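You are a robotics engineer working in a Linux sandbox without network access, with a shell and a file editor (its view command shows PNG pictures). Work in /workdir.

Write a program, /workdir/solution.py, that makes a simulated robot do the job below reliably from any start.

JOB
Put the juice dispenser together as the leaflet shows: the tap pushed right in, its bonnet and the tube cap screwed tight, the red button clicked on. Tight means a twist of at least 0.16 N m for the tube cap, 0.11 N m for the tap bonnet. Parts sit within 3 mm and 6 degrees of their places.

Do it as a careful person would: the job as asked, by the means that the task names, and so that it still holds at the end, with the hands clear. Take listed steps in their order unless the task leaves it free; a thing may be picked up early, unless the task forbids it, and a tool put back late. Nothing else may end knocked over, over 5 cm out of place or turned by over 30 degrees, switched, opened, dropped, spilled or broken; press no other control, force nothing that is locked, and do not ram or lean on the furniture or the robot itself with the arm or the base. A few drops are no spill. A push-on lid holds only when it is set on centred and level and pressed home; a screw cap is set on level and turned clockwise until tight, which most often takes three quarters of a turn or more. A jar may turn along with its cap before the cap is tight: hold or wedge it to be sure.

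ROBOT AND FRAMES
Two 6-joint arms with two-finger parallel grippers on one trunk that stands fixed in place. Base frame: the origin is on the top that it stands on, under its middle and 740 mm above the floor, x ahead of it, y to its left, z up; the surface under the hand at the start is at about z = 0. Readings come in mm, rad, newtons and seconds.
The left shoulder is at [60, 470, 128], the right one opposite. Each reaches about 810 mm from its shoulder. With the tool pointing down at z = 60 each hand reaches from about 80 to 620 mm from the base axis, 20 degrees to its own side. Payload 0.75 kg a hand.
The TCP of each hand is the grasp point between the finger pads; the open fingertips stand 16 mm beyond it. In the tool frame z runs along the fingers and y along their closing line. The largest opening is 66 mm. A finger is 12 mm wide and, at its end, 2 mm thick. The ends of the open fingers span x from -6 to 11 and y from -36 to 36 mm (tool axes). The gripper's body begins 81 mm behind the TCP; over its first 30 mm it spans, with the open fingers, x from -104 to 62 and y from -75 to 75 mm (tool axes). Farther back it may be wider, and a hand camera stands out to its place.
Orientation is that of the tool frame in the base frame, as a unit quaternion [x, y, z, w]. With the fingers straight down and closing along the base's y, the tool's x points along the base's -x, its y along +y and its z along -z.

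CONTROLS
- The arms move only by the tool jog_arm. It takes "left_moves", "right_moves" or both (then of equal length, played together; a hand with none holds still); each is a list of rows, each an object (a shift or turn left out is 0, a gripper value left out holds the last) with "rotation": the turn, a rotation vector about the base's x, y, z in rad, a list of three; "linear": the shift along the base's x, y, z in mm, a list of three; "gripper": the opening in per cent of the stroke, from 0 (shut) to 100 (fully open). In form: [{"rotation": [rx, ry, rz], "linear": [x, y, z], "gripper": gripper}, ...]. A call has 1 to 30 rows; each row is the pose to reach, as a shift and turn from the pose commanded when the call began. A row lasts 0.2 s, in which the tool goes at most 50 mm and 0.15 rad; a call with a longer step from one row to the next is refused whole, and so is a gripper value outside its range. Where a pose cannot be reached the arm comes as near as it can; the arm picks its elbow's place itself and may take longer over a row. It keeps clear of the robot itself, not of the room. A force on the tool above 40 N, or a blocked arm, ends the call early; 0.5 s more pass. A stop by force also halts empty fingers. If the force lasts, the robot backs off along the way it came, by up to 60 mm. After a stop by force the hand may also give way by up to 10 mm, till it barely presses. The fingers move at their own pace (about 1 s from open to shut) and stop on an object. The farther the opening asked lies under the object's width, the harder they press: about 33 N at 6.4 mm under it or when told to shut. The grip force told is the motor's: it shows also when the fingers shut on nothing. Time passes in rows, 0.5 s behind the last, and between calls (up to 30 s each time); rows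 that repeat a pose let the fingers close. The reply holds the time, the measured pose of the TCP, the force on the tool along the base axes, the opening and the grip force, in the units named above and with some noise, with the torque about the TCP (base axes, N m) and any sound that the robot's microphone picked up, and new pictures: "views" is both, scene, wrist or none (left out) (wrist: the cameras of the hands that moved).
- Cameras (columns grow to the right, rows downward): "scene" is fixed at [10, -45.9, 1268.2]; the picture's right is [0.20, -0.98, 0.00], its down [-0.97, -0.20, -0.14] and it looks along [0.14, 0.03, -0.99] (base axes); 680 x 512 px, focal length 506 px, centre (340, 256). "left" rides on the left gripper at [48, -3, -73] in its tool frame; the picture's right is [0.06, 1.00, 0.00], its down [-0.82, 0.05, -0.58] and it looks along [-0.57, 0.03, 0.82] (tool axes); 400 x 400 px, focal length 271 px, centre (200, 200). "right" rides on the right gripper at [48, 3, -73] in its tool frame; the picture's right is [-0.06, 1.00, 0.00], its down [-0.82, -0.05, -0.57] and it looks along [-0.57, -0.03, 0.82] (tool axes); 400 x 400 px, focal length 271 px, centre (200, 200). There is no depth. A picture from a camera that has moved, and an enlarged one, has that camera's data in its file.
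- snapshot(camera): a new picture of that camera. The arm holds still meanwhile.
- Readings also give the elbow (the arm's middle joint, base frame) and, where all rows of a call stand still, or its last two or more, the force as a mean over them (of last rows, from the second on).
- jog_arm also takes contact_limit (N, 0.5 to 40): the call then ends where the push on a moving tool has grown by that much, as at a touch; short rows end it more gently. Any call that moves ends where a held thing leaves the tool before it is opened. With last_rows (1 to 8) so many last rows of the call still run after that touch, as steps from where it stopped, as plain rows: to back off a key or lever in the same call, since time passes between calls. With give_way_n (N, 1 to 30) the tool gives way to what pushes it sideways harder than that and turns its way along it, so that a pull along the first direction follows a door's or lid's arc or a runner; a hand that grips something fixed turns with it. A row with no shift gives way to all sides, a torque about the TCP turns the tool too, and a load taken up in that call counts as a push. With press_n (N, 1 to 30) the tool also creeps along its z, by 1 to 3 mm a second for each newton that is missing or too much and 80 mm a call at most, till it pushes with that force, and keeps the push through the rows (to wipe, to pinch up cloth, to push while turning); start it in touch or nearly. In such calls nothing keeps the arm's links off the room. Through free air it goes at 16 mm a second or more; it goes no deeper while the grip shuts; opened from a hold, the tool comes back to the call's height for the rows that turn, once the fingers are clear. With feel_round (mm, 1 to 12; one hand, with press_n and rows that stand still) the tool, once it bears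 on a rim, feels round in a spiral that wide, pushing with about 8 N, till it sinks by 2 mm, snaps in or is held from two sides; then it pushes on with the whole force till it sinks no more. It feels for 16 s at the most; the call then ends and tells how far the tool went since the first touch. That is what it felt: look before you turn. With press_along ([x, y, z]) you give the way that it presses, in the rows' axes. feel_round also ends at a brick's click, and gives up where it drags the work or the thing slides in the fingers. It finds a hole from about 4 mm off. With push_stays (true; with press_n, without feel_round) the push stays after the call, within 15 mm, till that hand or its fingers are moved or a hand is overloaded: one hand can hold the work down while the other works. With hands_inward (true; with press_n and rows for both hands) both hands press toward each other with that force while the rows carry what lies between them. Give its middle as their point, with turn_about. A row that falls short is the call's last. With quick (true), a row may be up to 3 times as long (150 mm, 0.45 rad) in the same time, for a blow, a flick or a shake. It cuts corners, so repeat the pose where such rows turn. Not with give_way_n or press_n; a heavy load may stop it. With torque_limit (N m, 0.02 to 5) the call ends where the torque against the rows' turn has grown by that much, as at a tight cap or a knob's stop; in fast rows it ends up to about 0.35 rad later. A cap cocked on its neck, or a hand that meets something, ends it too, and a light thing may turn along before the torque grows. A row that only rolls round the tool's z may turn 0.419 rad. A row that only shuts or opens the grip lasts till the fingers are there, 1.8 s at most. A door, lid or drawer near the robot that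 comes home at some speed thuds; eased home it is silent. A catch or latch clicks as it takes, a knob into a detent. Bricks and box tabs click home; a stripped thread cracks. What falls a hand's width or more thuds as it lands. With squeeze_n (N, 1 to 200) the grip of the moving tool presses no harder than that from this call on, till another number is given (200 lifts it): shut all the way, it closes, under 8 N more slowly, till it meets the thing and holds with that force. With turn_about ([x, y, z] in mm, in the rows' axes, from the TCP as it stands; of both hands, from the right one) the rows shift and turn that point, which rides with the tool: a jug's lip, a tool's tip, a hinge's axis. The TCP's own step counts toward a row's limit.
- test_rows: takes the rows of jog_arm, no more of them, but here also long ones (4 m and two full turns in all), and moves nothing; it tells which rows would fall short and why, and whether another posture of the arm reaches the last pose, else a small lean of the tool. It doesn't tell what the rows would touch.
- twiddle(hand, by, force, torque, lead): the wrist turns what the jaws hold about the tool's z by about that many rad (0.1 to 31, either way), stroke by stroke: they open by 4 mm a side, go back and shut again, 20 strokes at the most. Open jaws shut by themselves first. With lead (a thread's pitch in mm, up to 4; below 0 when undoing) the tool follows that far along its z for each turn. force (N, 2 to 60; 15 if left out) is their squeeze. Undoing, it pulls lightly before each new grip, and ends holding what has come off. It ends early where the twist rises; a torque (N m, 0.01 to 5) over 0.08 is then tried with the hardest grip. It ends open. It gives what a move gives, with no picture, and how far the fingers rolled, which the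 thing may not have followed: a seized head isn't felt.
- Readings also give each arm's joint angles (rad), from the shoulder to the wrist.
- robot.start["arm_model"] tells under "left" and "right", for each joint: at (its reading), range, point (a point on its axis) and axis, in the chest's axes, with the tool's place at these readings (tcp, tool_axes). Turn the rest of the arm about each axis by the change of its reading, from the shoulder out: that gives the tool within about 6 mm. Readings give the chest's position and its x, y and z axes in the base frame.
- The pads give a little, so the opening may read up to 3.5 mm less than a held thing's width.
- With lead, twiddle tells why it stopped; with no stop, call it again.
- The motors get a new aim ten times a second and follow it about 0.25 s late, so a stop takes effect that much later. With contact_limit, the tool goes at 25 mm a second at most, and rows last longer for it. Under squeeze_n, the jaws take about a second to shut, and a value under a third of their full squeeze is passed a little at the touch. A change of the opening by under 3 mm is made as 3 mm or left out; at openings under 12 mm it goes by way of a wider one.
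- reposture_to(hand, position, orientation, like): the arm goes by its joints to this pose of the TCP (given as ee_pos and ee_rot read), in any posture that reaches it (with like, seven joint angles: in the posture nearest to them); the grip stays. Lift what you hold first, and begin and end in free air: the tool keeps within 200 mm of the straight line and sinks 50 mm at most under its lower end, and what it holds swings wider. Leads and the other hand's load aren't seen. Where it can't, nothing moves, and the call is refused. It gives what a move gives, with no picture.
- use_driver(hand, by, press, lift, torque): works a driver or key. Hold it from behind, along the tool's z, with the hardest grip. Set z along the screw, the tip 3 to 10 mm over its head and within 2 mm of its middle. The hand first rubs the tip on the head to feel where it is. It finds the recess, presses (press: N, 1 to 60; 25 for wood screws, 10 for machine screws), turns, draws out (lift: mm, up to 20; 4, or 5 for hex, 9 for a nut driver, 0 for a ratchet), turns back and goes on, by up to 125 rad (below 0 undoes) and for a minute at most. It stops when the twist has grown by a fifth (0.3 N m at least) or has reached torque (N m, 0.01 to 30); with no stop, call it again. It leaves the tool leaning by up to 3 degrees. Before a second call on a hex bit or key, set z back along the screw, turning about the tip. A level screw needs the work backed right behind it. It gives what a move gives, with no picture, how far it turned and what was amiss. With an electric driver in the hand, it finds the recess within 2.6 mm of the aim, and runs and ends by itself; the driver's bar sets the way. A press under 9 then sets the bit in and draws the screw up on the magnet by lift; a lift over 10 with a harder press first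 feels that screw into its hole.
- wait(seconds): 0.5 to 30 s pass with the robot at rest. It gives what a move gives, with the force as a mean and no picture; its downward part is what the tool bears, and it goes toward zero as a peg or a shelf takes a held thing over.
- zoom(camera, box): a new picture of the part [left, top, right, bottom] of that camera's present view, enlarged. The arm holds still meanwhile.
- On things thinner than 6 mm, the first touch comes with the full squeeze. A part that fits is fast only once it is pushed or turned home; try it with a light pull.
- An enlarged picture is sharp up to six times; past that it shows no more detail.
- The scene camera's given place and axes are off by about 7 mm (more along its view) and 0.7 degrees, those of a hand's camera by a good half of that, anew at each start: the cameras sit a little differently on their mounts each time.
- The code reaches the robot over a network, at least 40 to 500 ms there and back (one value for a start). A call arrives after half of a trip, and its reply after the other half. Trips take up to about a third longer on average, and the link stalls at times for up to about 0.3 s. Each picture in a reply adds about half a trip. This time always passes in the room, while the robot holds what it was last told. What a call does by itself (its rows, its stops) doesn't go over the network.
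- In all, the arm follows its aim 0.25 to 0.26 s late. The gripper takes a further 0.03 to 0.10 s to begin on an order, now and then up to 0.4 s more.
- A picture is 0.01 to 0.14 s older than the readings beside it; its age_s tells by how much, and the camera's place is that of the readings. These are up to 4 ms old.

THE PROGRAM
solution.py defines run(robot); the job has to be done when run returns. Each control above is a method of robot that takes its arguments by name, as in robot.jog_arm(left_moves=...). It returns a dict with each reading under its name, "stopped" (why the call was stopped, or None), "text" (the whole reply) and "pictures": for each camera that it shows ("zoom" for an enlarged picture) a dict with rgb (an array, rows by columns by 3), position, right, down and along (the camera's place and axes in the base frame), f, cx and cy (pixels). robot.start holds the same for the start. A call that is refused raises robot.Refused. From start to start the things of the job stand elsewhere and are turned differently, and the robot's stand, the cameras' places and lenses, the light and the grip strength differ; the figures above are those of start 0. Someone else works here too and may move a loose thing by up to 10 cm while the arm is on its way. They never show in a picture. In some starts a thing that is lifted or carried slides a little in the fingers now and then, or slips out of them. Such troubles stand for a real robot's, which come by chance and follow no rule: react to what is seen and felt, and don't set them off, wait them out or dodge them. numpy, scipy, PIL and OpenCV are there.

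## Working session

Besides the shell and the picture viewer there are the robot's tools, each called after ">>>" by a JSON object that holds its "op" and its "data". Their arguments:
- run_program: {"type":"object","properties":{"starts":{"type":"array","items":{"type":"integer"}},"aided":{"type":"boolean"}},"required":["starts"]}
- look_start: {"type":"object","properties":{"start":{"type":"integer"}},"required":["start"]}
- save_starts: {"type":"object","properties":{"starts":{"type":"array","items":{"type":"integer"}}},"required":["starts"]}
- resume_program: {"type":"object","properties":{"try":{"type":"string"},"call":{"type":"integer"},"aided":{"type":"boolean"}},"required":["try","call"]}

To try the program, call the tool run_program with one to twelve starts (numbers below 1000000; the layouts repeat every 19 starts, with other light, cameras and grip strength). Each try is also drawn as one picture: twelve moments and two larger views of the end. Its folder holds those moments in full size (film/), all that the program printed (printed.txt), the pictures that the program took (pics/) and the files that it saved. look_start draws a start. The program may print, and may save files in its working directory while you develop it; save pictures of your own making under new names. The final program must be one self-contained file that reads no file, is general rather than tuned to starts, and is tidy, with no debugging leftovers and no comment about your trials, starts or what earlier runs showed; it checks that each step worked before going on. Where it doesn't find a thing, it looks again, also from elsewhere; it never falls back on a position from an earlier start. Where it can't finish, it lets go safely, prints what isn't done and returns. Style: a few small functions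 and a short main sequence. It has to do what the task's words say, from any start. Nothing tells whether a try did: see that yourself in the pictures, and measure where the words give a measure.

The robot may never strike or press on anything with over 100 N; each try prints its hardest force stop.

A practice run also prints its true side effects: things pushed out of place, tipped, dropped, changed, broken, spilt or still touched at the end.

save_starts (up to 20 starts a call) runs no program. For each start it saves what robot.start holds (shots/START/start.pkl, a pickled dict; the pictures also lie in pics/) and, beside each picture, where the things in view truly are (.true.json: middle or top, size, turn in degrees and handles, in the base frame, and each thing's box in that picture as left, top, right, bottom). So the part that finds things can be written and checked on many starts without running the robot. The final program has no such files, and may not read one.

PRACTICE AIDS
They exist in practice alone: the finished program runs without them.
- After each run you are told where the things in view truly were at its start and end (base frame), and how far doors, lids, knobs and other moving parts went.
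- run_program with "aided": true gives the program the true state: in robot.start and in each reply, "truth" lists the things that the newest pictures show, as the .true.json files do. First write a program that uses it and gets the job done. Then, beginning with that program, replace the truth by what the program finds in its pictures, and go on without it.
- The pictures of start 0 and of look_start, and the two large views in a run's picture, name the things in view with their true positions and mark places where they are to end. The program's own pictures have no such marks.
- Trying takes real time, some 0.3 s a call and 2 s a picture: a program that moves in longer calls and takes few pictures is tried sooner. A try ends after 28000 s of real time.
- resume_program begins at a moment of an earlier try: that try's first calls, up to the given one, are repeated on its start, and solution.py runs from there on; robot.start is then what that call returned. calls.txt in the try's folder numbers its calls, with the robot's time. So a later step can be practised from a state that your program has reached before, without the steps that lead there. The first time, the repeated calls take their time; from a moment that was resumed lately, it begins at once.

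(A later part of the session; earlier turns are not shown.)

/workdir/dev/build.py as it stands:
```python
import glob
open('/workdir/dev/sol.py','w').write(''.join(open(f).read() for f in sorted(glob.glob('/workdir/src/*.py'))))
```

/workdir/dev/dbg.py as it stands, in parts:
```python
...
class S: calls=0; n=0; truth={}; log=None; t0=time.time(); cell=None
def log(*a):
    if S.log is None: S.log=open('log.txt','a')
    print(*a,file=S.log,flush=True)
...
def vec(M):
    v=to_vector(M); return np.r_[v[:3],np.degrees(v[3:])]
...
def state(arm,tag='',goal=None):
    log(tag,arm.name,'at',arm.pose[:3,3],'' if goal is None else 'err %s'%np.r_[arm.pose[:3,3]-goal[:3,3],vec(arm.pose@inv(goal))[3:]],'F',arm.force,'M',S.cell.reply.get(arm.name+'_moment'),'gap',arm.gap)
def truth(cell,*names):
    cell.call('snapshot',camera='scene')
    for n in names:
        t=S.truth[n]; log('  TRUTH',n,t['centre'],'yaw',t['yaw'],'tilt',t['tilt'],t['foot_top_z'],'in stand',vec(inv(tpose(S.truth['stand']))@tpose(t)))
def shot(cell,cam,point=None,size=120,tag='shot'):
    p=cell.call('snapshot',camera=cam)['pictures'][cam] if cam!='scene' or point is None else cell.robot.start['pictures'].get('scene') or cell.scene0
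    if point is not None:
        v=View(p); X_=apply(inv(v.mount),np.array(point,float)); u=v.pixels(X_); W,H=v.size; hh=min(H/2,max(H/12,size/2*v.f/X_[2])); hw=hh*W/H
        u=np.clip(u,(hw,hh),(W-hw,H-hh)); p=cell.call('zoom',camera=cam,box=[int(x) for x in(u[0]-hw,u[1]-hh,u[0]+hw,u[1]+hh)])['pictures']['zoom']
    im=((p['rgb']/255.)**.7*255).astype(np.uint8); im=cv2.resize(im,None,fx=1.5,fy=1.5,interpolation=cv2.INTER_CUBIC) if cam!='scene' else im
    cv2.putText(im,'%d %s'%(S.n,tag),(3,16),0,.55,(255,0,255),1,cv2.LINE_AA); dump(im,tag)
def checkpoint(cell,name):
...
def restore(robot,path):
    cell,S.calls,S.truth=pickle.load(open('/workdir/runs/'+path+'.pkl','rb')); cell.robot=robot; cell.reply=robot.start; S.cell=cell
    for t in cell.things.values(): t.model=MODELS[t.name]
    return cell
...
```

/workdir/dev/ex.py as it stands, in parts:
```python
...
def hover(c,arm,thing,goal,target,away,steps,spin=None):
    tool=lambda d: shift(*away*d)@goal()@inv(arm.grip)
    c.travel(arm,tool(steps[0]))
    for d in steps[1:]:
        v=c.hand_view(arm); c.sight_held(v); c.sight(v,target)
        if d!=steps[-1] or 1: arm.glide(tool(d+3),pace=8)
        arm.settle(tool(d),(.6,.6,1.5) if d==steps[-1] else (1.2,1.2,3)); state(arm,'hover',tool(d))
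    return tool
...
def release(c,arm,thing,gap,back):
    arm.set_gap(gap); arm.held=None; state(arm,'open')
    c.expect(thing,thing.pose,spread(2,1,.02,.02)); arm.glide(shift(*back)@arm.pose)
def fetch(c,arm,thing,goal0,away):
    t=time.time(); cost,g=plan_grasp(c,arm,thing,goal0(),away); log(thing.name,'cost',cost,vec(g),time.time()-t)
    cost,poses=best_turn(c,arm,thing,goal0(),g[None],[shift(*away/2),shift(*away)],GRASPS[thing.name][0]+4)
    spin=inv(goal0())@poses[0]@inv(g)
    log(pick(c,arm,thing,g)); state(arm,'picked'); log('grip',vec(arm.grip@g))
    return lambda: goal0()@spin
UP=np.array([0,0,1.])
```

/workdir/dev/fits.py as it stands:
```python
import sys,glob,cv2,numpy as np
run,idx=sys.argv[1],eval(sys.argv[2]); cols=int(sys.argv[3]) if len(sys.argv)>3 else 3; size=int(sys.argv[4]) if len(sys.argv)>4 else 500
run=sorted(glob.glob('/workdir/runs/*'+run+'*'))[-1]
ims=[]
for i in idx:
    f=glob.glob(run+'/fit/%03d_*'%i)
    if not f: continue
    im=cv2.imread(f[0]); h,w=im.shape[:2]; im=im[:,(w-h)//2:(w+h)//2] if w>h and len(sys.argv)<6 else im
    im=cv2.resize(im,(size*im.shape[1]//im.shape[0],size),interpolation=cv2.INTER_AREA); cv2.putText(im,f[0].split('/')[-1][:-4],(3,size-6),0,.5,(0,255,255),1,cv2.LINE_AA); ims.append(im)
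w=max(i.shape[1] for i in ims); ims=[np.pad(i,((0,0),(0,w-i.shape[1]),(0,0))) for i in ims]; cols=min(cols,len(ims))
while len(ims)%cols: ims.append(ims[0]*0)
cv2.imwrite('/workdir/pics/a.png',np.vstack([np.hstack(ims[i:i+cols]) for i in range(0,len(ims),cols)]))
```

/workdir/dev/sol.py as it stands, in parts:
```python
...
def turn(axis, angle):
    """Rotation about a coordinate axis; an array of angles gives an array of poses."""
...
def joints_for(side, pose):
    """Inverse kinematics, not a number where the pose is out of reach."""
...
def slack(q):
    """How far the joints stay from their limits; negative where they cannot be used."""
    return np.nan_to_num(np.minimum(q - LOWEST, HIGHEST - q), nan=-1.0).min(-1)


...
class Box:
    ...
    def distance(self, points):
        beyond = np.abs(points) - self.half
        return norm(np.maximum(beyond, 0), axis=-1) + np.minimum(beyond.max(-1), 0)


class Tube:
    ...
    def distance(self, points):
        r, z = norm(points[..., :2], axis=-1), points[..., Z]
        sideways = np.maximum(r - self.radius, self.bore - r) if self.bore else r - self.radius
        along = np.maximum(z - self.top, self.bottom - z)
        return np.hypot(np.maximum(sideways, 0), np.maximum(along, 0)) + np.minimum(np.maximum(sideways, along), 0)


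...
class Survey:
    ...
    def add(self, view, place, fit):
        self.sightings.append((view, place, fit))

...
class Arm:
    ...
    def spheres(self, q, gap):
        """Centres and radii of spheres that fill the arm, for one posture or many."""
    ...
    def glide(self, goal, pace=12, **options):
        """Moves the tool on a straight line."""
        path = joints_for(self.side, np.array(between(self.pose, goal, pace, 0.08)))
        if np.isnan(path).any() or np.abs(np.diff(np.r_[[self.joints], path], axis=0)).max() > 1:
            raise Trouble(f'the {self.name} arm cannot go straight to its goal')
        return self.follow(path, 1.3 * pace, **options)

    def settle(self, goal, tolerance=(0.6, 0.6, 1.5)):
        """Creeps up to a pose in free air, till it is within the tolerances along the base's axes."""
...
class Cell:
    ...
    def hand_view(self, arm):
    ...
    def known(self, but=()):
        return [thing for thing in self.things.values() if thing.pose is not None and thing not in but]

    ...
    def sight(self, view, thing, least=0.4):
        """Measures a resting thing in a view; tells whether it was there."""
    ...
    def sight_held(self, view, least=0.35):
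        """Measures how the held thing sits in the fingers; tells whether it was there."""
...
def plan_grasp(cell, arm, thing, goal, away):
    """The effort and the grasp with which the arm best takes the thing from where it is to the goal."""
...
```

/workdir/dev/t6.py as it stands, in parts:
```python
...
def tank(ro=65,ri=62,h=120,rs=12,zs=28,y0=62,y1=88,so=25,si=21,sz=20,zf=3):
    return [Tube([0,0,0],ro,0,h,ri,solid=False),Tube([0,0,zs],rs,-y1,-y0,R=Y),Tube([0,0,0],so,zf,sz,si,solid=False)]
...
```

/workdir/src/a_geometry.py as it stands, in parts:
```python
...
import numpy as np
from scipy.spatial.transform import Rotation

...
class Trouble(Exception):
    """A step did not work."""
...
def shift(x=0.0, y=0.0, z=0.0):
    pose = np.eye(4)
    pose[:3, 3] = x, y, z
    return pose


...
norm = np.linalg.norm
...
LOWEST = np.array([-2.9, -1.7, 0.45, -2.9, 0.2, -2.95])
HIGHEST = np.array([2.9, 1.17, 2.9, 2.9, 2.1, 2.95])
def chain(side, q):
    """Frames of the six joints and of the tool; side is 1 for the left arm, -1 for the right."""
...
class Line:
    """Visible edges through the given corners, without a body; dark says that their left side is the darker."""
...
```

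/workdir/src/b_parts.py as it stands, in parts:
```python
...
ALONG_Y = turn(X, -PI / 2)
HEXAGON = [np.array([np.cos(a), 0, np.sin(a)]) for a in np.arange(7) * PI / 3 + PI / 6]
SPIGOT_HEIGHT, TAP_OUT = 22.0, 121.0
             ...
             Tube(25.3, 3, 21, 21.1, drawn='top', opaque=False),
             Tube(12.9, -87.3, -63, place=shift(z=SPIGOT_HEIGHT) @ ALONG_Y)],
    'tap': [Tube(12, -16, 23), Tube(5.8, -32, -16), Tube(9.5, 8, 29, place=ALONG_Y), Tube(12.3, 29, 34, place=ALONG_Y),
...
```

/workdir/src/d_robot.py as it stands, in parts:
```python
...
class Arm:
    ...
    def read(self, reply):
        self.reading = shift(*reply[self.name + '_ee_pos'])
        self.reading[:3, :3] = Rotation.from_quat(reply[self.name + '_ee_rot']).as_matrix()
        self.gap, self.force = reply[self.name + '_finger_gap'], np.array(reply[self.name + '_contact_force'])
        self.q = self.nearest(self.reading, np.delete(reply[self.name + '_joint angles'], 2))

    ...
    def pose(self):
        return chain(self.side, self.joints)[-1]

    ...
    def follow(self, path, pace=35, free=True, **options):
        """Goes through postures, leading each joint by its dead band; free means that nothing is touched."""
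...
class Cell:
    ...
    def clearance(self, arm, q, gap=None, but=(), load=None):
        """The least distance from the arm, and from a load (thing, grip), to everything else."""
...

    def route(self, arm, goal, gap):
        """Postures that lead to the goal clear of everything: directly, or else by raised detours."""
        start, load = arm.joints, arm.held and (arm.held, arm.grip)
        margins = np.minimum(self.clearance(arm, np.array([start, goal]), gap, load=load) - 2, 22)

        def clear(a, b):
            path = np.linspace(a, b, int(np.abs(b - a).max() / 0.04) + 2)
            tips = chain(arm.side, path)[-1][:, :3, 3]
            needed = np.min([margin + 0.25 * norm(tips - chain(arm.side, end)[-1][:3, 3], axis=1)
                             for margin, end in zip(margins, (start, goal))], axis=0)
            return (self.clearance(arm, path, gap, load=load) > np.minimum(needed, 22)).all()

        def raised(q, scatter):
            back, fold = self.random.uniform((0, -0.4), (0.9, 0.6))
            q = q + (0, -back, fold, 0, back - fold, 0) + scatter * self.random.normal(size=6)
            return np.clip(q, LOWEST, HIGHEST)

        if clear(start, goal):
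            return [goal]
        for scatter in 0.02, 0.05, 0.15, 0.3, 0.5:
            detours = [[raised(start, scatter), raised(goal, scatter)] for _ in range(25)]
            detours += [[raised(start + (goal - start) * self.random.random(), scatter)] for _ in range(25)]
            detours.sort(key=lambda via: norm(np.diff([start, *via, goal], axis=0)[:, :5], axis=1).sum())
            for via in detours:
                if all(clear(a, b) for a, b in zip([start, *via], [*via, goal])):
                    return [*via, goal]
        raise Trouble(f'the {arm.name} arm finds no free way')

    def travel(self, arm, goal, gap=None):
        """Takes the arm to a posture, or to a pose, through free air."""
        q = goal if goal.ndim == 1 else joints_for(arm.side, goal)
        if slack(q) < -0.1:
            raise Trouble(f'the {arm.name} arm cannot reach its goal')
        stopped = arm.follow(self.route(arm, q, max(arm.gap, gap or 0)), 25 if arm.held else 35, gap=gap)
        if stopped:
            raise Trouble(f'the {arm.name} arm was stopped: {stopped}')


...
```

View /workdir/pics/a.png

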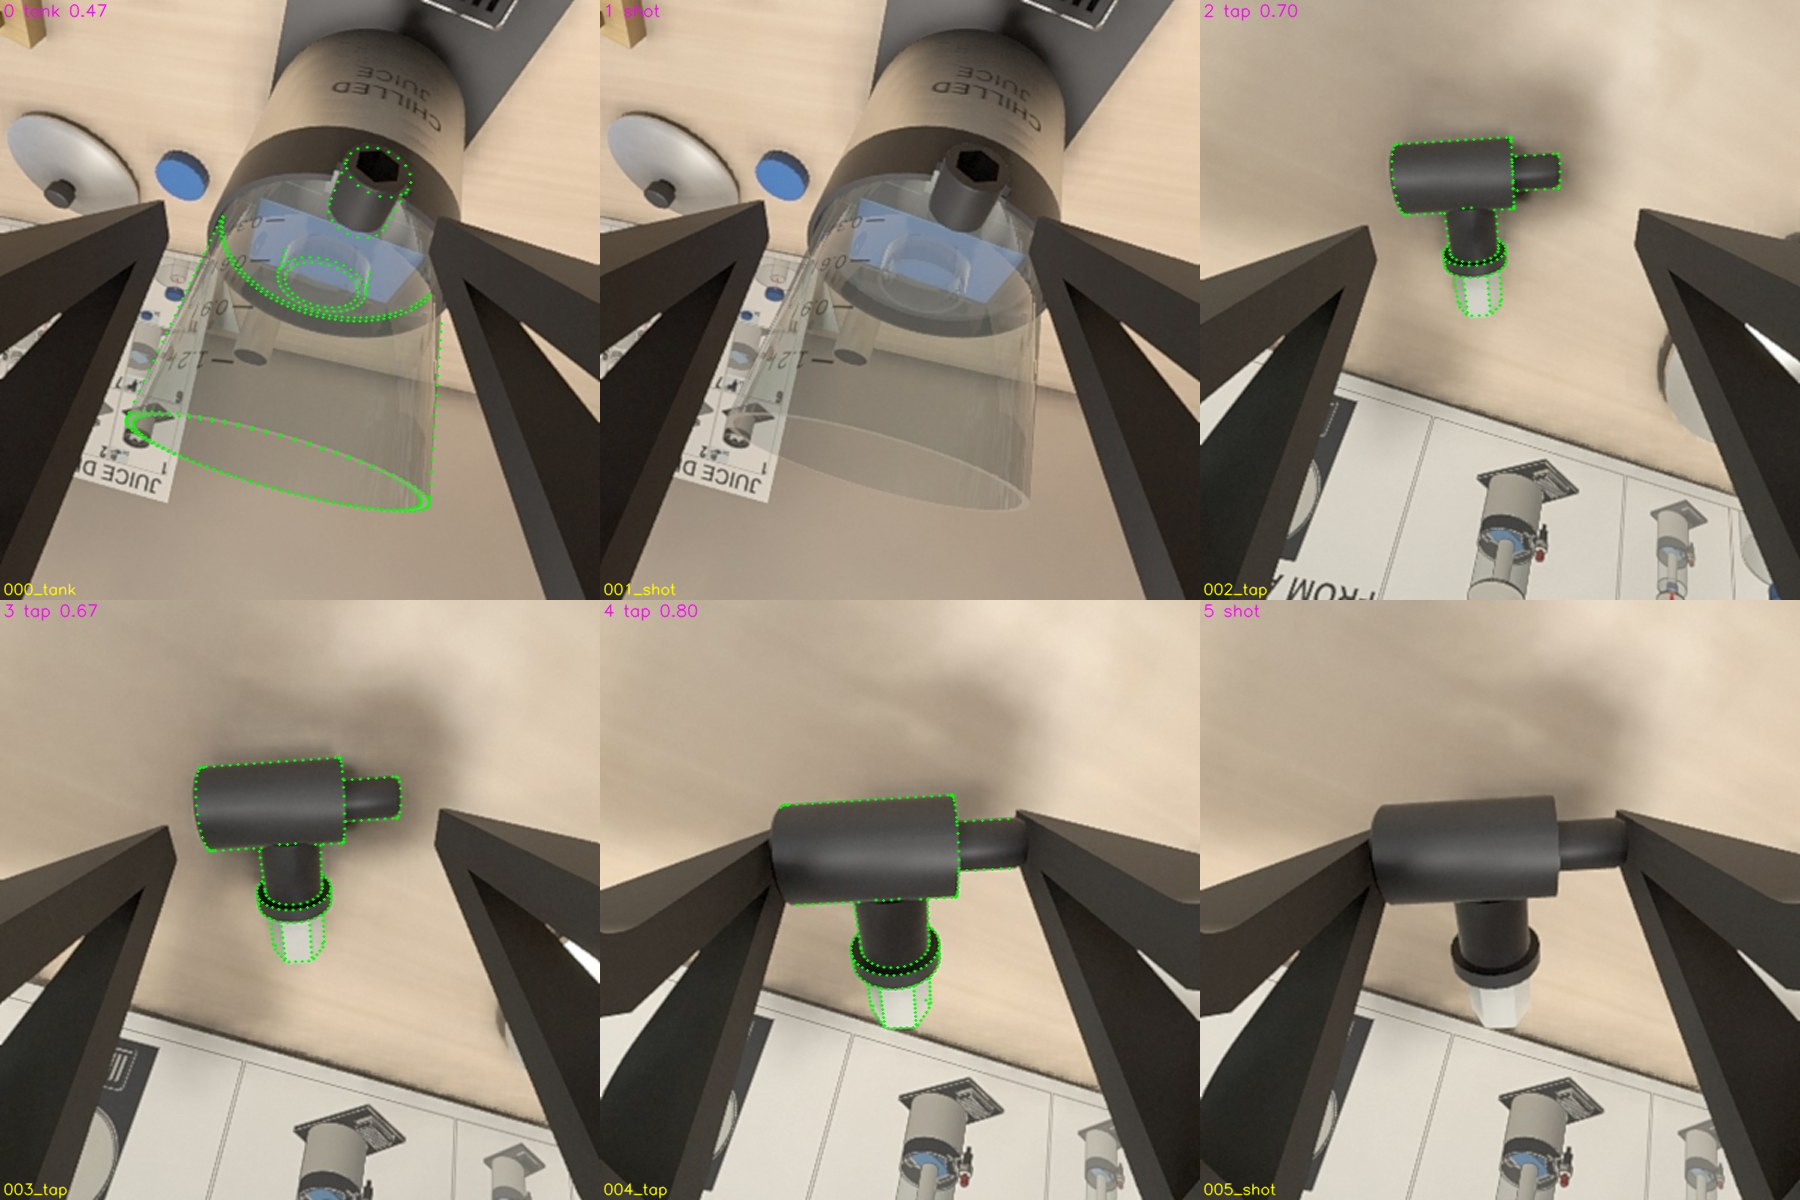

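```bash
cd /workdir; python3 - <<'E'
s=open('src/d_robot.py').read()
a=s.index("    def route("); b=s.index("    def travel(")
s=s[:a]+'''    def route(self, arm, goal, gap, margin):
        """The shortest chain of postures to the goal that keeps the margin, if a random roadmap holds one."""
        ends, load = np.array([arm.joints, goal]), arm.held and (arm.held, arm.grip)
        tips, rooms = chain(arm.side, ends)[-1][:, :3, 3], self.clearance(arm, ends, gap, load=load) - 2

        def clear(q):
            needed = rooms + 0.25 * norm(chain(arm.side, q)[-1][:, None, :3, 3] - tips, axis=2)
            return self.clearance(arm, q, gap, load=load) > np.minimum(needed.min(1), margin)

        def passable(a, b):
            return clear(np.linspace(a, b, int(np.abs(b - a).max() / 0.04) + 2)).all()

        if passable(*ends):
            return [goal]
        share, back, fold, scatter = self.random.uniform((-0.4, -0.1, -0.5, 0), (1.4, 1, 0.9, 0.8), (400, 4)).T
        nodes = ends[0] + share.clip(0, 1)[:, None] * (goal - ends[0]) + self.random.normal(size=(400, 6)) * scatter[:, None] ** 3
        nodes[:, [1, 2, 4]] += np.c_[-back, fold, back - fold] * np.sqrt(scatter)[:, None]
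        nodes = nodes.clip(LOWEST, HIGHEST)
        nodes = np.r_[ends, nodes[clear(nodes)][:160]]
        costs, tested = norm((nodes[:, None] - nodes) * (1, 1, 1, 0.7, 0.7, 0.3), axis=2) ** 1.3 + 0.1, set()
        for _ in range(400):
            before, way = dijkstra(costs, indices=1, return_predecessors=True)[1], [0]
            while way[-1] != 1 and before[0] >= 0:
                way.append(before[way[-1]])
            for a, b in set(zip(way, way[1:])) - tested:
                if not passable(nodes[a], nodes[b]):
                    costs[a, b] = costs[b, a] = np.inf
                    break
                tested.add((a, b))
            else:
                return list(nodes[way[1:]])

'''+s[b:]
s=s.replace('''        stopped = arm.follow(self.route(arm, q, max(arm.gap, gap or 0)), 25 if arm.held else 35, gap=gap)
''','''        path = next(filter(None, (self.route(arm, q, max(arm.gap, gap or 0), margin) for margin in (22, 16, 10))), None)
        if not path:
            raise Trouble(f'the {arm.name} arm finds no free way')
        stopped = arm.follow(path, 25 if arm.held else 35, gap=gap)
''')
open('src/d_robot.py','w').write(s)
s=open('src/a_geometry.py').read()
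s=s.replace("from scipy.spatial","from scipy.sparse.csgraph import dijkstra\nfrom scipy.spatial")
open('src/a_geometry.py','w').write(s)
s=open('src/b_parts.py').read()
s=s.replace("place=shift(z=SPIGOT_HEIGHT) @ ALONG_Y)],","place=shift(z=SPIGOT_HEIGHT) @ ALONG_Y),\n             Line([9.9 * c + (0, -87.4, SPIGOT_HEIGHT) for c in HEXAGON], dark=True)],")
open('src/b_parts.py','w').write(s)
s=open('dev/dbg.py').read()
s+='''
def timed(cls,name):
    f=getattr(cls,name)
    def g(*a,**k):
        t=time.time(); r=f(*a,**k)
        if time.time()-t>1.0: log('  slow',name,'%.1fs'%(time.time()-t),len(r) if isinstance(r,list) else None)
        return r
    setattr(cls,name,g)
timed(Cell,'route')
'''
open('dev/dbg.py','w').write(s)
E
(cd dev; python3 build.py)
cat > solution.py <<'E'
import sys; sys.path.insert(0,'/workdir/dev')
from ex import *
def run(robot):
    c=restore(robot,'021_start16/relayed'); T=c.things; st=T['stand']; tap=T['tap']; tank=T['tank']; L,R=c.arms
    goal=lambda: tank.pose@shift(0,-TAP_OUT,SPIGOT_HEIGHT); out=-tank.pose[:3,1]
    goal=fetch(c,L,tap,goal,out*45)
    tool=hover(c,L,tap,goal,tank,out,(50,35,25)); shot(c,'left'); truth(c,'tap','tank')
    checkpoint(c,'taphover')
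E
```

```text
(no output)
```

>>> {"op": "resume_program", "data": {"try": "runs/021_start16", "call": 200, "aided": true}}

```text
start 16: the program crashed; ended at 365 s after 0 calls; force stops 0; side effects: none; picture: runs/022_start16/film.png
truly, at the start (base frame, mm): dispenser stand middle [215.0, -18.0, 74.0], turned -103.0 degrees; drip pan middle [481.0, 12.0, 8.0], turned -77.0 degrees; drip grid middle [195.0, 154.0, 11.0], turned 150.0 degrees; cooling block middle [174.0, 347.0, 11.0], turned -171.0 degrees; juice tank middle [375.0, 314.0, 60.0], turned -27.0 degrees; tap body middle [367.0, -488.0, 12.0], turned 29.0 degrees; valve plunger middle [135.0, -342.0, 35.0], turned -112.0 degrees; ice tube middle [467.0, -103.0, 60.0], turned -118.0 degrees; tank lid middle [360.0, -320.0, 24.0], turned -101.0 degrees; tap bonnet middle [168.0, -184.0, 8.0], turned 80.0 degrees; tap button middle [185.0, -425.0, 8.0], turned -87.0 degrees; tube cap middle [336.0, -194.0, 8.0], turned -1.0 degrees; tap holder middle [167.0, -317.0, 14.0], turned -112.0 degrees; leaflet middle [565.0, -388.0, 133.0], turned -90.0 degrees
truly, at the end (base frame, mm): dispenser stand middle [215.0, -18.0, 74.0], turned -103.0 degrees; drip pan middle [140.0, 0.0, 14.0], turned -103.0 degrees; drip grid middle [140.0, 0.0, 21.0], turned 77.0 degrees; cooling block middle [258.0, -29.0, 123.0], turned -103.0 degrees; juice tank middle [247.0, -27.0, 195.0], turned -102.0 degrees; tap body middle [112.0, -114.0, 12.0], turned 122.0 degrees; valve plunger middle [135.0, -342.0, 35.0], turned -112.0 degrees; ice tube middle [467.0, -103.0, 60.0], turned -118.0 degrees; tank lid middle [360.0, -320.0, 24.0], turned -101.0 degrees; tap bonnet middle [168.0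, -184.0, 8.0], turned 80.0 degrees; tap button middle [185.0, -425.0, 8.0], turned -87.0 degrees; tube cap middle [336.0, -194.0, 8.0], turned -1.0 degrees; tap holder middle [167.0, -317.0, 14.0], turned -112.0 degrees; leaflet middle [565.0, -388.0, 133.0], turned -90.0 degrees
Traceback (most recent call last):
  File "solution.py", line 6, in run
    goal=fetch(c,L,tap,goal,out*45)
  File "/workdir/dev/ex.py", line 21, in fetch
    log(pick(c,arm,thing,g)); state(arm,'picked'); log('grip',vec(arm.grip@g))
        ~~~~^^^^^^^^^^^^^^^
  File "/workdir/dev/sol.py", line 903, in pick
    cell.travel(arm, shift(z=60) @ thing.pose @ grasp, opening(thing))
    ~~~~~~~~~~~^^^^^^^^^^^^^^^^^^^^^^^^^^^^^^^^^^^^^^^^^^^^^^^^^^^^^^^
  File "/workdir/dev/sol.py", line 780, in travel
    raise Trouble(f'the {arm.name} arm finds no free way')
sol.Trouble: the left arm finds no free way
```

```bash
cd /workdir; cat $(ls -d runs/* | tail -1)/log.txt;  python3 dev/fits.py 022 "[2,3,4,5,6,7]" 3 600
```

```text
tap cost 2.052992764236926 [ -8.6   3.7  -4.5 -65.3  75.1 -75.1] 0.03406977653503418
  slow route 3.0s 0
  slow route 5.8s None
  slow route 5.0s NoneTraceback (most recent call last):
  File "/workdir/dev/fits.py", line 10, in <module>
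    w=max(i.shape[1] for i in ims); ims=[np.pad(i,((0,0),(0,w-i.shape[1]),(0,0))) for i in ims]; cols=min(cols,len(ims))
ValueError: max() iterable argument is empty
```

View /workdir/pics/a.png

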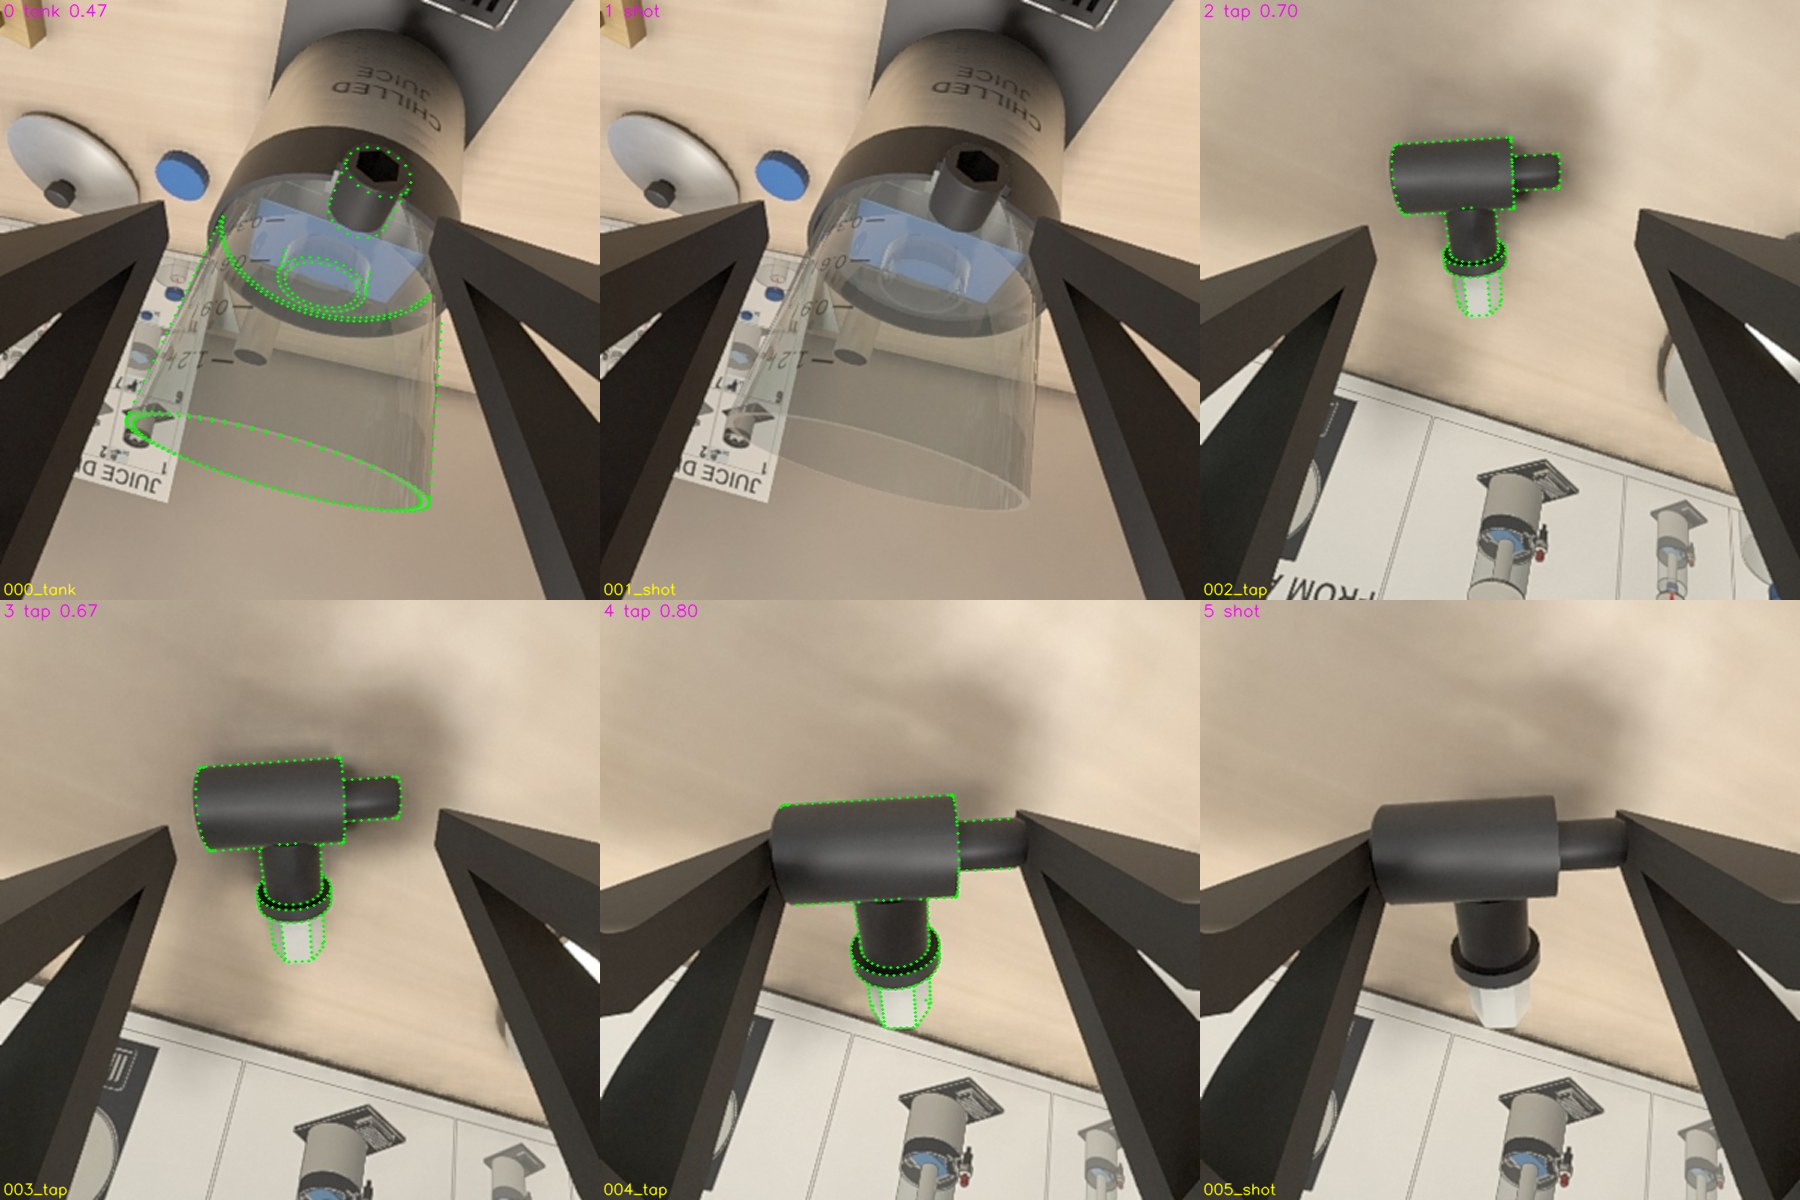

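```bash
cd /tmp; cat > /tmp/p.py <<'E'
import sys; sys.path.insert(0,'/workdir/dev')
from dbg import *
class Rb: start={}
c=restore(Rb,'021_start16/relayed'); T=c.things; st=T['stand']; tap=T['tap']; tank=T['tank']; L,R=c.arms
goal=tank.pose@shift(0,-TAP_OUT,SPIGOT_HEIGHT); out=-tank.pose[:3,1]
cost,g=plan_grasp(c,L,tap,goal,out*45); q=joints_for(1,shift(z=60)@tap.pose@g); print(L.joints*57.3,q*57.3,R.pose[:3,3])
print(c.clearance(L,np.linspace(L.joints,q,20),66))
for dz in range(0,300,20):
    q=joints_for(1,shift(z=60+dz)@tap.pose@g); 
    if slack(q)>-.5:
        C,Rr=L.spheres(q,66); print(dz,slack(q),c.clearance(L,q[None],66),{t.name:round((distance(t.model,t.pose,C)-Rr).min()) for t in c.known() if t.name in('tank','pole','stand')})
print(joints_for(1,goal@g)*57.3)
E
python3 /tmp/p.py
```

```text
[ 33.9 -23.1 104.9   1.   97.1  32. ] [  85.1   55.    30.1   -3.5   88.  -153.9] [ 253.  -248.2  249.7]
[ 40.   40.   40.   40.   40.   40.   40.   40.   40.   40.   17.5   0.8   4.1  -1.3  -6.6 -13.3 -15.  -11.2  -6.7  24.2]
0 0.07553453080593259 [24.2] {'stand': 25, 'tank': 24, 'pole': 24}
20 -0.0578736881094401 [24.2] {'stand': 38, 'tank': 24, 'pole': 24}
[ 61.   17.5 126.8 124.9  67.3 -61.4]
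```

```bash
cd /workdir; cat > solution.py <<'E'
import sys; sys.path.insert(0,'/workdir/dev')
from ex import *
def run(robot):
    c=restore(robot,'020_start16/tank'); T=c.things; st=T['stand']; tap=T['tap']; tank=T['tank']; L,R=c.arms
    L.glide(shift(z=30)@L.pose)
    c.travel(L,shift(250,330,250)@turn(Y,PI))
    rest=turn(Y,PI/2); rest[2,3]=12.2; spot=shift(430,20)@rest
    goal=fetch(c,R,tap,lambda: spot,UP*40)
    tool=lambda d: shift(z=d)@spot@inv(R.grip)
    c.travel(R,tool(40)); c.sight_held(c.hand_view(R)); R.glide(tool(8)); R.settle(tool(5),(3,3,1.5)); R.glide(tool(0),pace=3,free=False); state(R,'down',tool(0))
    release(c,R,tap,66,UP*50); c.sight(c.hand_view(R),tap); truth(c,'tap')
    c.travel(R,shift(250,-250,250)@turn(Y,PI))
    checkpoint(c,'relayed')
    goal=lambda: tank.pose@shift(0,-TAP_OUT,SPIGOT_HEIGHT); out=-tank.pose[:3,1]
    goal=fetch(c,L,tap,goal,out*45)
    tool=hover(c,L,tap,goal,tank,out,(50,35,25)); shot(c,'left'); truth(c,'tap','tank')
    checkpoint(c,'taphover')
E
```

```text
(no output)
```

>>> {"op": "resume_program", "data": {"try": "runs/020_start16", "call": 173, "aided": true}}

```text
start 16: the program ran to its end; ended at 402 s after 50 calls; force stops 0; side effects: jd tap is still touched; picture: runs/023_start16/film.png
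truly, at the start (base frame, mm): dispenser stand middle [215.0, -18.0, 74.0], turned -103.0 degrees; drip pan middle [481.0, 12.0, 8.0], turned -77.0 degrees; drip grid middle [195.0, 154.0, 11.0], turned 150.0 degrees; cooling block middle [174.0, 347.0, 11.0], turned -171.0 degrees; juice tank middle [375.0, 314.0, 60.0], turned -27.0 degrees; tap body middle [367.0, -488.0, 12.0], turned 29.0 degrees; valve plunger middle [135.0, -342.0, 35.0], turned -112.0 degrees; ice tube middle [467.0, -103.0, 60.0], turned -118.0 degrees; tank lid middle [360.0, -320.0, 24.0], turned -101.0 degrees; tap bonnet middle [168.0, -184.0, 8.0], turned 80.0 degrees; tap button middle [185.0, -425.0, 8.0], turned -87.0 degrees; tube cap middle [336.0, -194.0, 8.0], turned -1.0 degrees; tap holder middle [167.0, -317.0, 14.0], turned -112.0 degrees; leaflet middle [565.0, -388.0, 133.0], turned -90.0 degrees
truly, at the end (base frame, mm): dispenser stand middle [215.0, -18.0, 74.0], turned -103.0 degrees; drip pan middle [141.0, 0.0, 14.0], turned -103.0 degrees; drip grid middle [141.0, 0.0, 21.0], turned 77.0 degrees; cooling block middle [258.0, -29.0, 123.0], turned -103.0 degrees; juice tank middle [248.0, -27.0, 195.0], turned -103.0 degrees; tap body middle [138.0, -1.0, 153.0], turned -102.0 degrees; valve plunger middle [135.0, -342.0, 35.0], turned -112.0 degrees; ice tube middle [467.0, -103.0, 60.0], turned -118.0 degrees; tank lid middle [360.0, -320.0, 24.0], turned -101.0 degrees; tap bonnet middle [168.0, -184.0, 8.0], turned 80.0 degrees; tap button middle [185.0, -425.0, 8.0], turned -87.0 degrees; tube cap middle [336.0, -194.0, 8.0], turned -1.0 degrees; tap holder middle [167.0, -317.0, 14.0], turned -112.0 degrees; leaflet middle [565.0, -388.0, 133.0], turned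 -90.0 degrees
checkpoint relayed 198
checkpoint taphover 223
```

```bash
cd /workdir; cat $(ls -d runs/* | tail -1)/log.txt;  python3 dev/fits.py 023 "[7,8,9,10,11,12]" 3 600
```

```text
tap cost 1.8080234362121117 [ -9.3  -0.1  -4.5 -76.1  57.4 -57.4] 0.03142142295837402
  fit 0 right tap score 0.71 n 245 surprise 1.1 moved [ 0.7 -2.   5.   0.1 -0.   0.1] vs truth [ 0.7 -1.1  3.6  0.1 -0.   0.1]
  fit 1 right tap score 0.65 n 255 surprise 0.7 moved [ 0.1  0.  -0.2 -0.1 -0.1  0.1] vs truth [ 0.2 -0.8  3.5 -0.  -0.1  0.1]
  fit 2 right tap score 0.74 n 269 surprise 0.5 moved [ 0.1 -0.  -0.3  0.1  0.1  1.1] vs truth [ 1.   0.8  5.6 -4.8  0.   1.7]
True
picked right at [ 352.2 -501.7   62.9]  F [ 0.3 -0.4 -5.6] M None gap 55.0
grip [ 1.1  0.3  0.2 -0.1 -1.   0.3]
  fit 3 right tap score 0.75 n 264 surprise 1.8 moved [ 0.1  0.1  0.5 -2.   0.7 -0.8] vs truth [ -0.4  25.4 -30.5 114.8   2.1   0.5]
down right at [424.2  23.   24.4] err [-1.   2.1  2.3  0.5 -0.2  0.2] F [0.3 2.3 0.5] M [-0.04, -0.05, -0.01] gap 54.4
open right at [424.2  22.9  24.3]  F [-2.7 -1.7  1.6] M [0.05, 0.05, -0.02] gap 65.5
  fit 4 right tap score 0.67 n 223 surprise 1.5 moved [ 1.5 -1.   0.  -1.4  0.4 -0. ] vs truth [-0.9 -4.1  3.9  0.4  0.   0.5]
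  TRUTH tap [420.0, 47.0, 12.0] yaw 92.0 tilt 90 [-1.0, 25.0] in stand [-89.3 150.7  12.  -80.2  61.5  80.2]
CHECKPOINT relayed call 198
tap cost 0.9839246193884318 [ -8.6   3.7  -4.5 -65.3  75.1 -75.1] 0.025601625442504883
  fit 5 left tap score 0.68 n 264 surprise 1.4 moved [ 1.   0.2 -0.5 -0.2 -0.5 -0. ] vs truth [-0.3 -3.7  3.4  0.3 -0.5  0.5]
  fit 6 left tap score 0.71 n 259 surprise 0.9 moved [ 0.3  0.  -0.3 -0.1 -0.3  0. ] vs truth [-0.3 -3.7  3.3  0.3 -0.7  0.5]
  fit 7 left tap score 0.68 n 285 surprise 1.8 moved [-1.7  0.4 -0.7  1.3 -0.5  0.1] vs truth [ 0.3 -4.2 -5.2 18.7 -0.9  1. ]
True
picked left at [420.7  27.2  55.4]  F [ 0.9 -0.6 -3.8] M None gap 55.0
grip [-0.1  0.6 -1.9  0.3  0.   1.3]
  fit 8 left tap score 0.75 n 282 surprise 1.6 moved [ 1.  -0.4 -0.1  0.2  2.5  0.1] vs truth [  2.1   3.4  -4.2   6.8 -12.9   0.9]
  fit 9 left tank score 0.46 n 90 surprise 2.3 moved [-1.6  1.1 -1.1 -0.3 -0.3  0.2] vs truth [ 0.5  3.  -0.5 -0.1  0.3  0.8]
hover left at [114.9   8.7 151. ] err [ 0.6  0.1 -2.   0.3 -0.1  0.3] F [ 1.5 -3.3 -4. ] M [0.13, -0.04, 0.08] gap 54.6
  fit 10 left tap score 0.77 n 282 surprise 0.4 moved [ 0.6 -0.1  0.2  0.1 -0.1 -0. ] vs truth [ 3.3  3.7 -1.1 -0.   0.5  0.1]
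  fit 11 left tank score 0.39 n 103 surprise 0.6 moved [-0.1  0.3 -0.2  0.1 -0.1  0.1] vs truth [1.5 2.6 0.3 0.2 0.3 0.8]
hover left at [124.1   6.5 152. ] err [ 0.2  0.  -0.7  0.  -0.1  0.2] F [-2.6  2.9  1.4] M [0.12, -0.06, 0.1] gap 54.6
  TRUTH tap [138.0, -1.0, 153.0] yaw -102.0 tilt 1 [125.0, 181.0] in stand [   1.1 -145.1  157.3    0.     0.     1. ]
  TRUTH tank [248.0, -27.0, 195.0] yaw -103.0 tilt 0 [135.0, 255.0] in stand [  1.3   1.2 135.    0.    0.    0. ]
CHECKPOINT taphover call 223
```

View /workdir/pics/a.png

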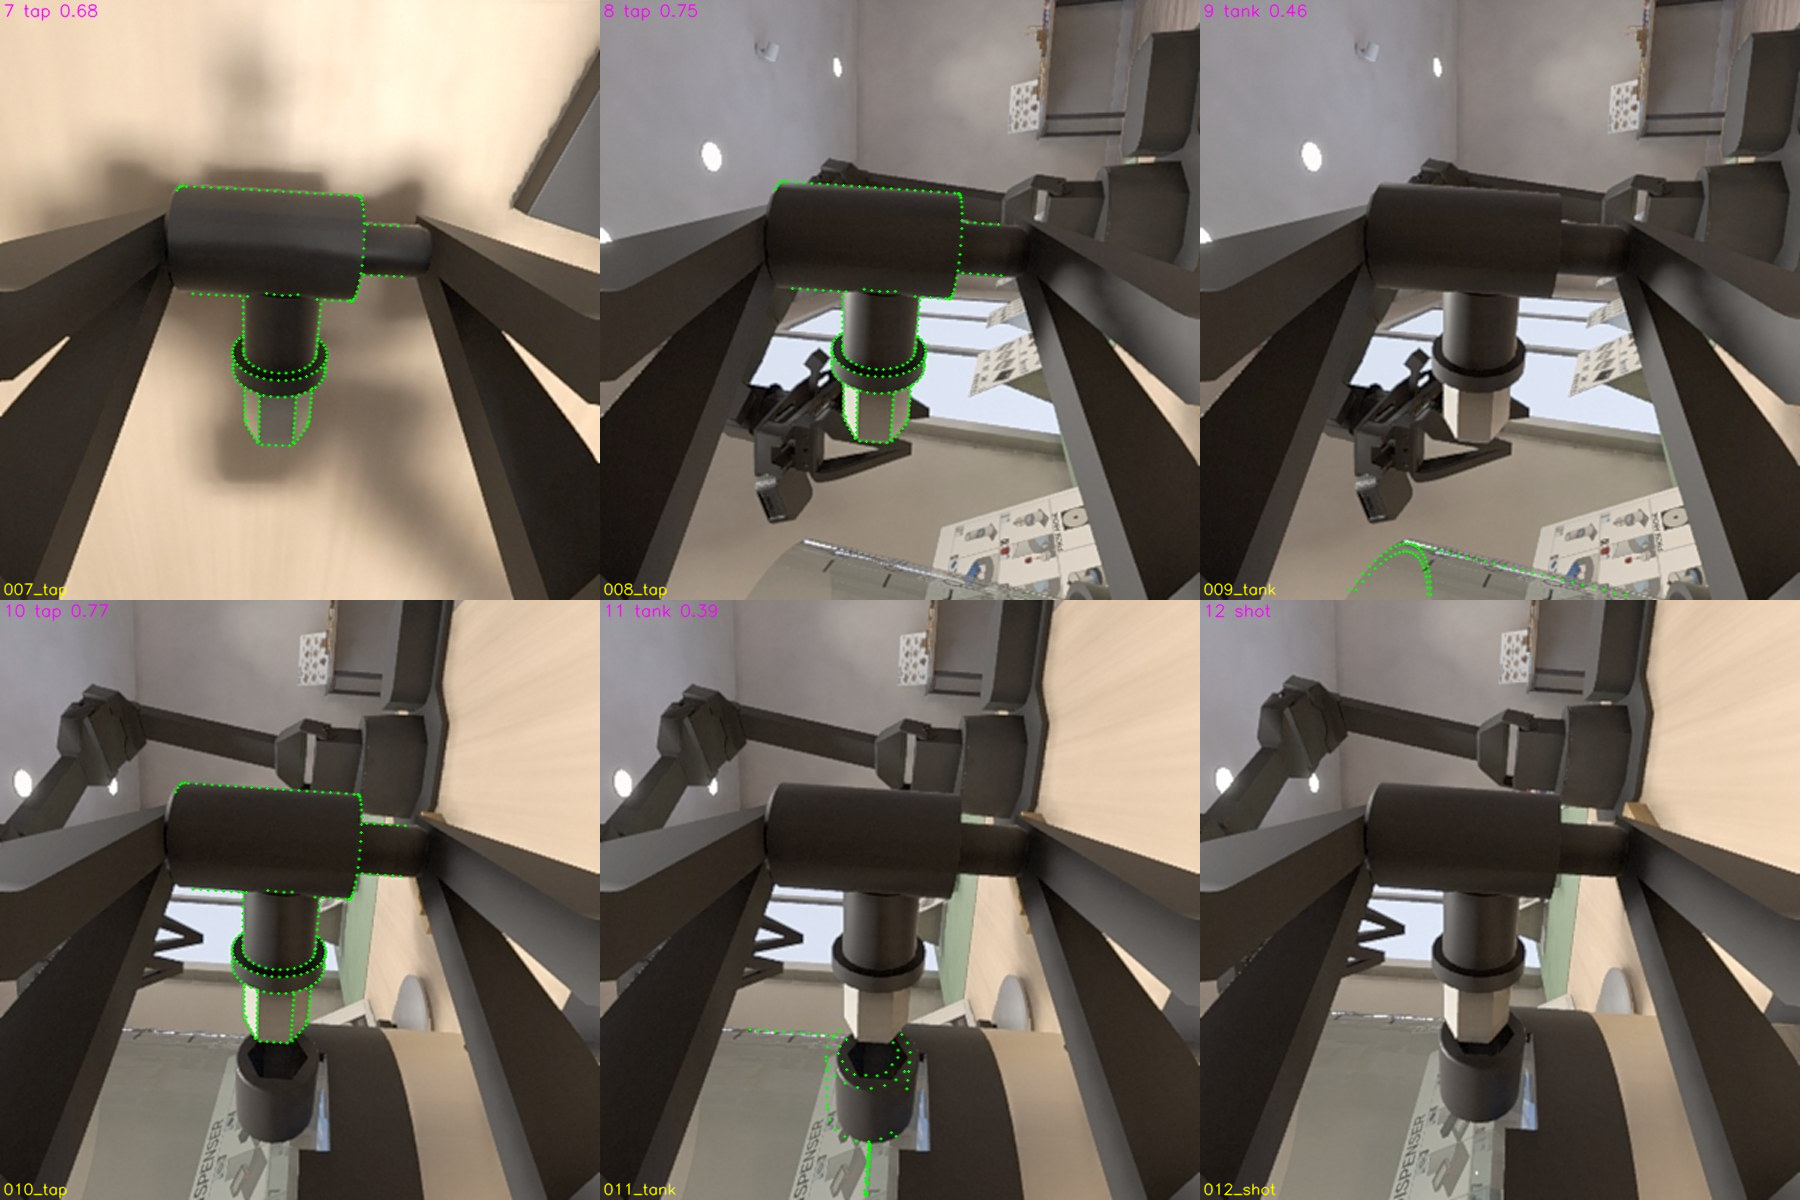

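```bash
cd /workdir; cat > solution.py <<'E'
import sys; sys.path.insert(0,'/workdir/dev')
from ex import *
def run(robot):
    c=restore(robot,'023_start16/taphover'); T=c.things; st=T['stand']; tap=T['tap']; tank=T['tank']; L,R=c.arms
    goal=lambda: tank.pose@shift(0,-TAP_OUT,SPIGOT_HEIGHT); out=-tank.pose[:3,1]
    def rep(tag):
        c.sight_held(c.hand_view(L)); log(tag,'tap in goal',vec(inv(goal())@tap.pose),'F',L.force@tank.pose[:3,:3]); truth(c,'tap','tank'); log(S.truth['stand']['centre'],S.truth['stand']['yaw'])
    for f in (4,7,10,14,18,24):
        L.jog([L.command]*5,press_n=f,press_along=(-out).tolist()); rep('press %d'%f)
E
```

```text
(no output)
```

>>> {"op": "resume_program", "data": {"try": "runs/023_start16", "call": 223, "aided": true}}

```text
start 16: the program ran to its end; ended at 422 s after 18 calls; force stops 0; side effects: jd tap is still touched; jd stand is still touched; picture: runs/024_start16/film.png
truly, at the start (base frame, mm): dispenser stand middle [215.0, -18.0, 74.0], turned -103.0 degrees; drip pan middle [481.0, 12.0, 8.0], turned -77.0 degrees; drip grid middle [195.0, 154.0, 11.0], turned 150.0 degrees; cooling block middle [174.0, 347.0, 11.0], turned -171.0 degrees; juice tank middle [375.0, 314.0, 60.0], turned -27.0 degrees; tap body middle [367.0, -488.0, 12.0], turned 29.0 degrees; valve plunger middle [135.0, -342.0, 35.0], turned -112.0 degrees; ice tube middle [467.0, -103.0, 60.0], turned -118.0 degrees; tank lid middle [360.0, -320.0, 24.0], turned -101.0 degrees; tap bonnet middle [168.0, -184.0, 8.0], turned 80.0 degrees; tap button middle [185.0, -425.0, 8.0], turned -87.0 degrees; tube cap middle [336.0, -194.0, 8.0], turned -1.0 degrees; tap holder middle [167.0, -317.0, 14.0], turned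 -112.0 degrees; leaflet middle [565.0, -388.0, 133.0], turned -90.0 degrees
truly, at the end (base frame, mm): dispenser stand middle [237.0, -27.0, 75.0], turned -103.0 degrees; drip pan middle [160.0, -9.0, 17.0], turned -103.0 degrees; drip grid middle [161.0, -9.0, 23.0], turned 76.0 degrees; cooling block middle [280.0, -38.0, 124.0], turned -103.0 degrees; juice tank middle [271.0, -37.0, 196.0], turned -100.0 degrees; tap body middle [183.0, -22.0, 153.0], turned -99.0 degrees; valve plunger middle [135.0, -342.0, 35.0], turned -112.0 degrees; ice tube middle [467.0, -103.0, 60.0], turned -118.0 degrees; tank lid middle [360.0, -320.0, 24.0], turned -101.0 degrees; tap bonnet middle [168.0, -184.0, 8.0], turned 80.0 degrees; tap button middle [185.0, -425.0, 8.0], turned -87.0 degrees; tube cap middle [336.0, -194.0, 8.0], turned -1.0 degrees; tap holder middle [167.0, -317.0, 14.0], turned -112.0 degrees; leaflet middle [565.0, -388.0, 133.0], turned -90.0 degrees
```

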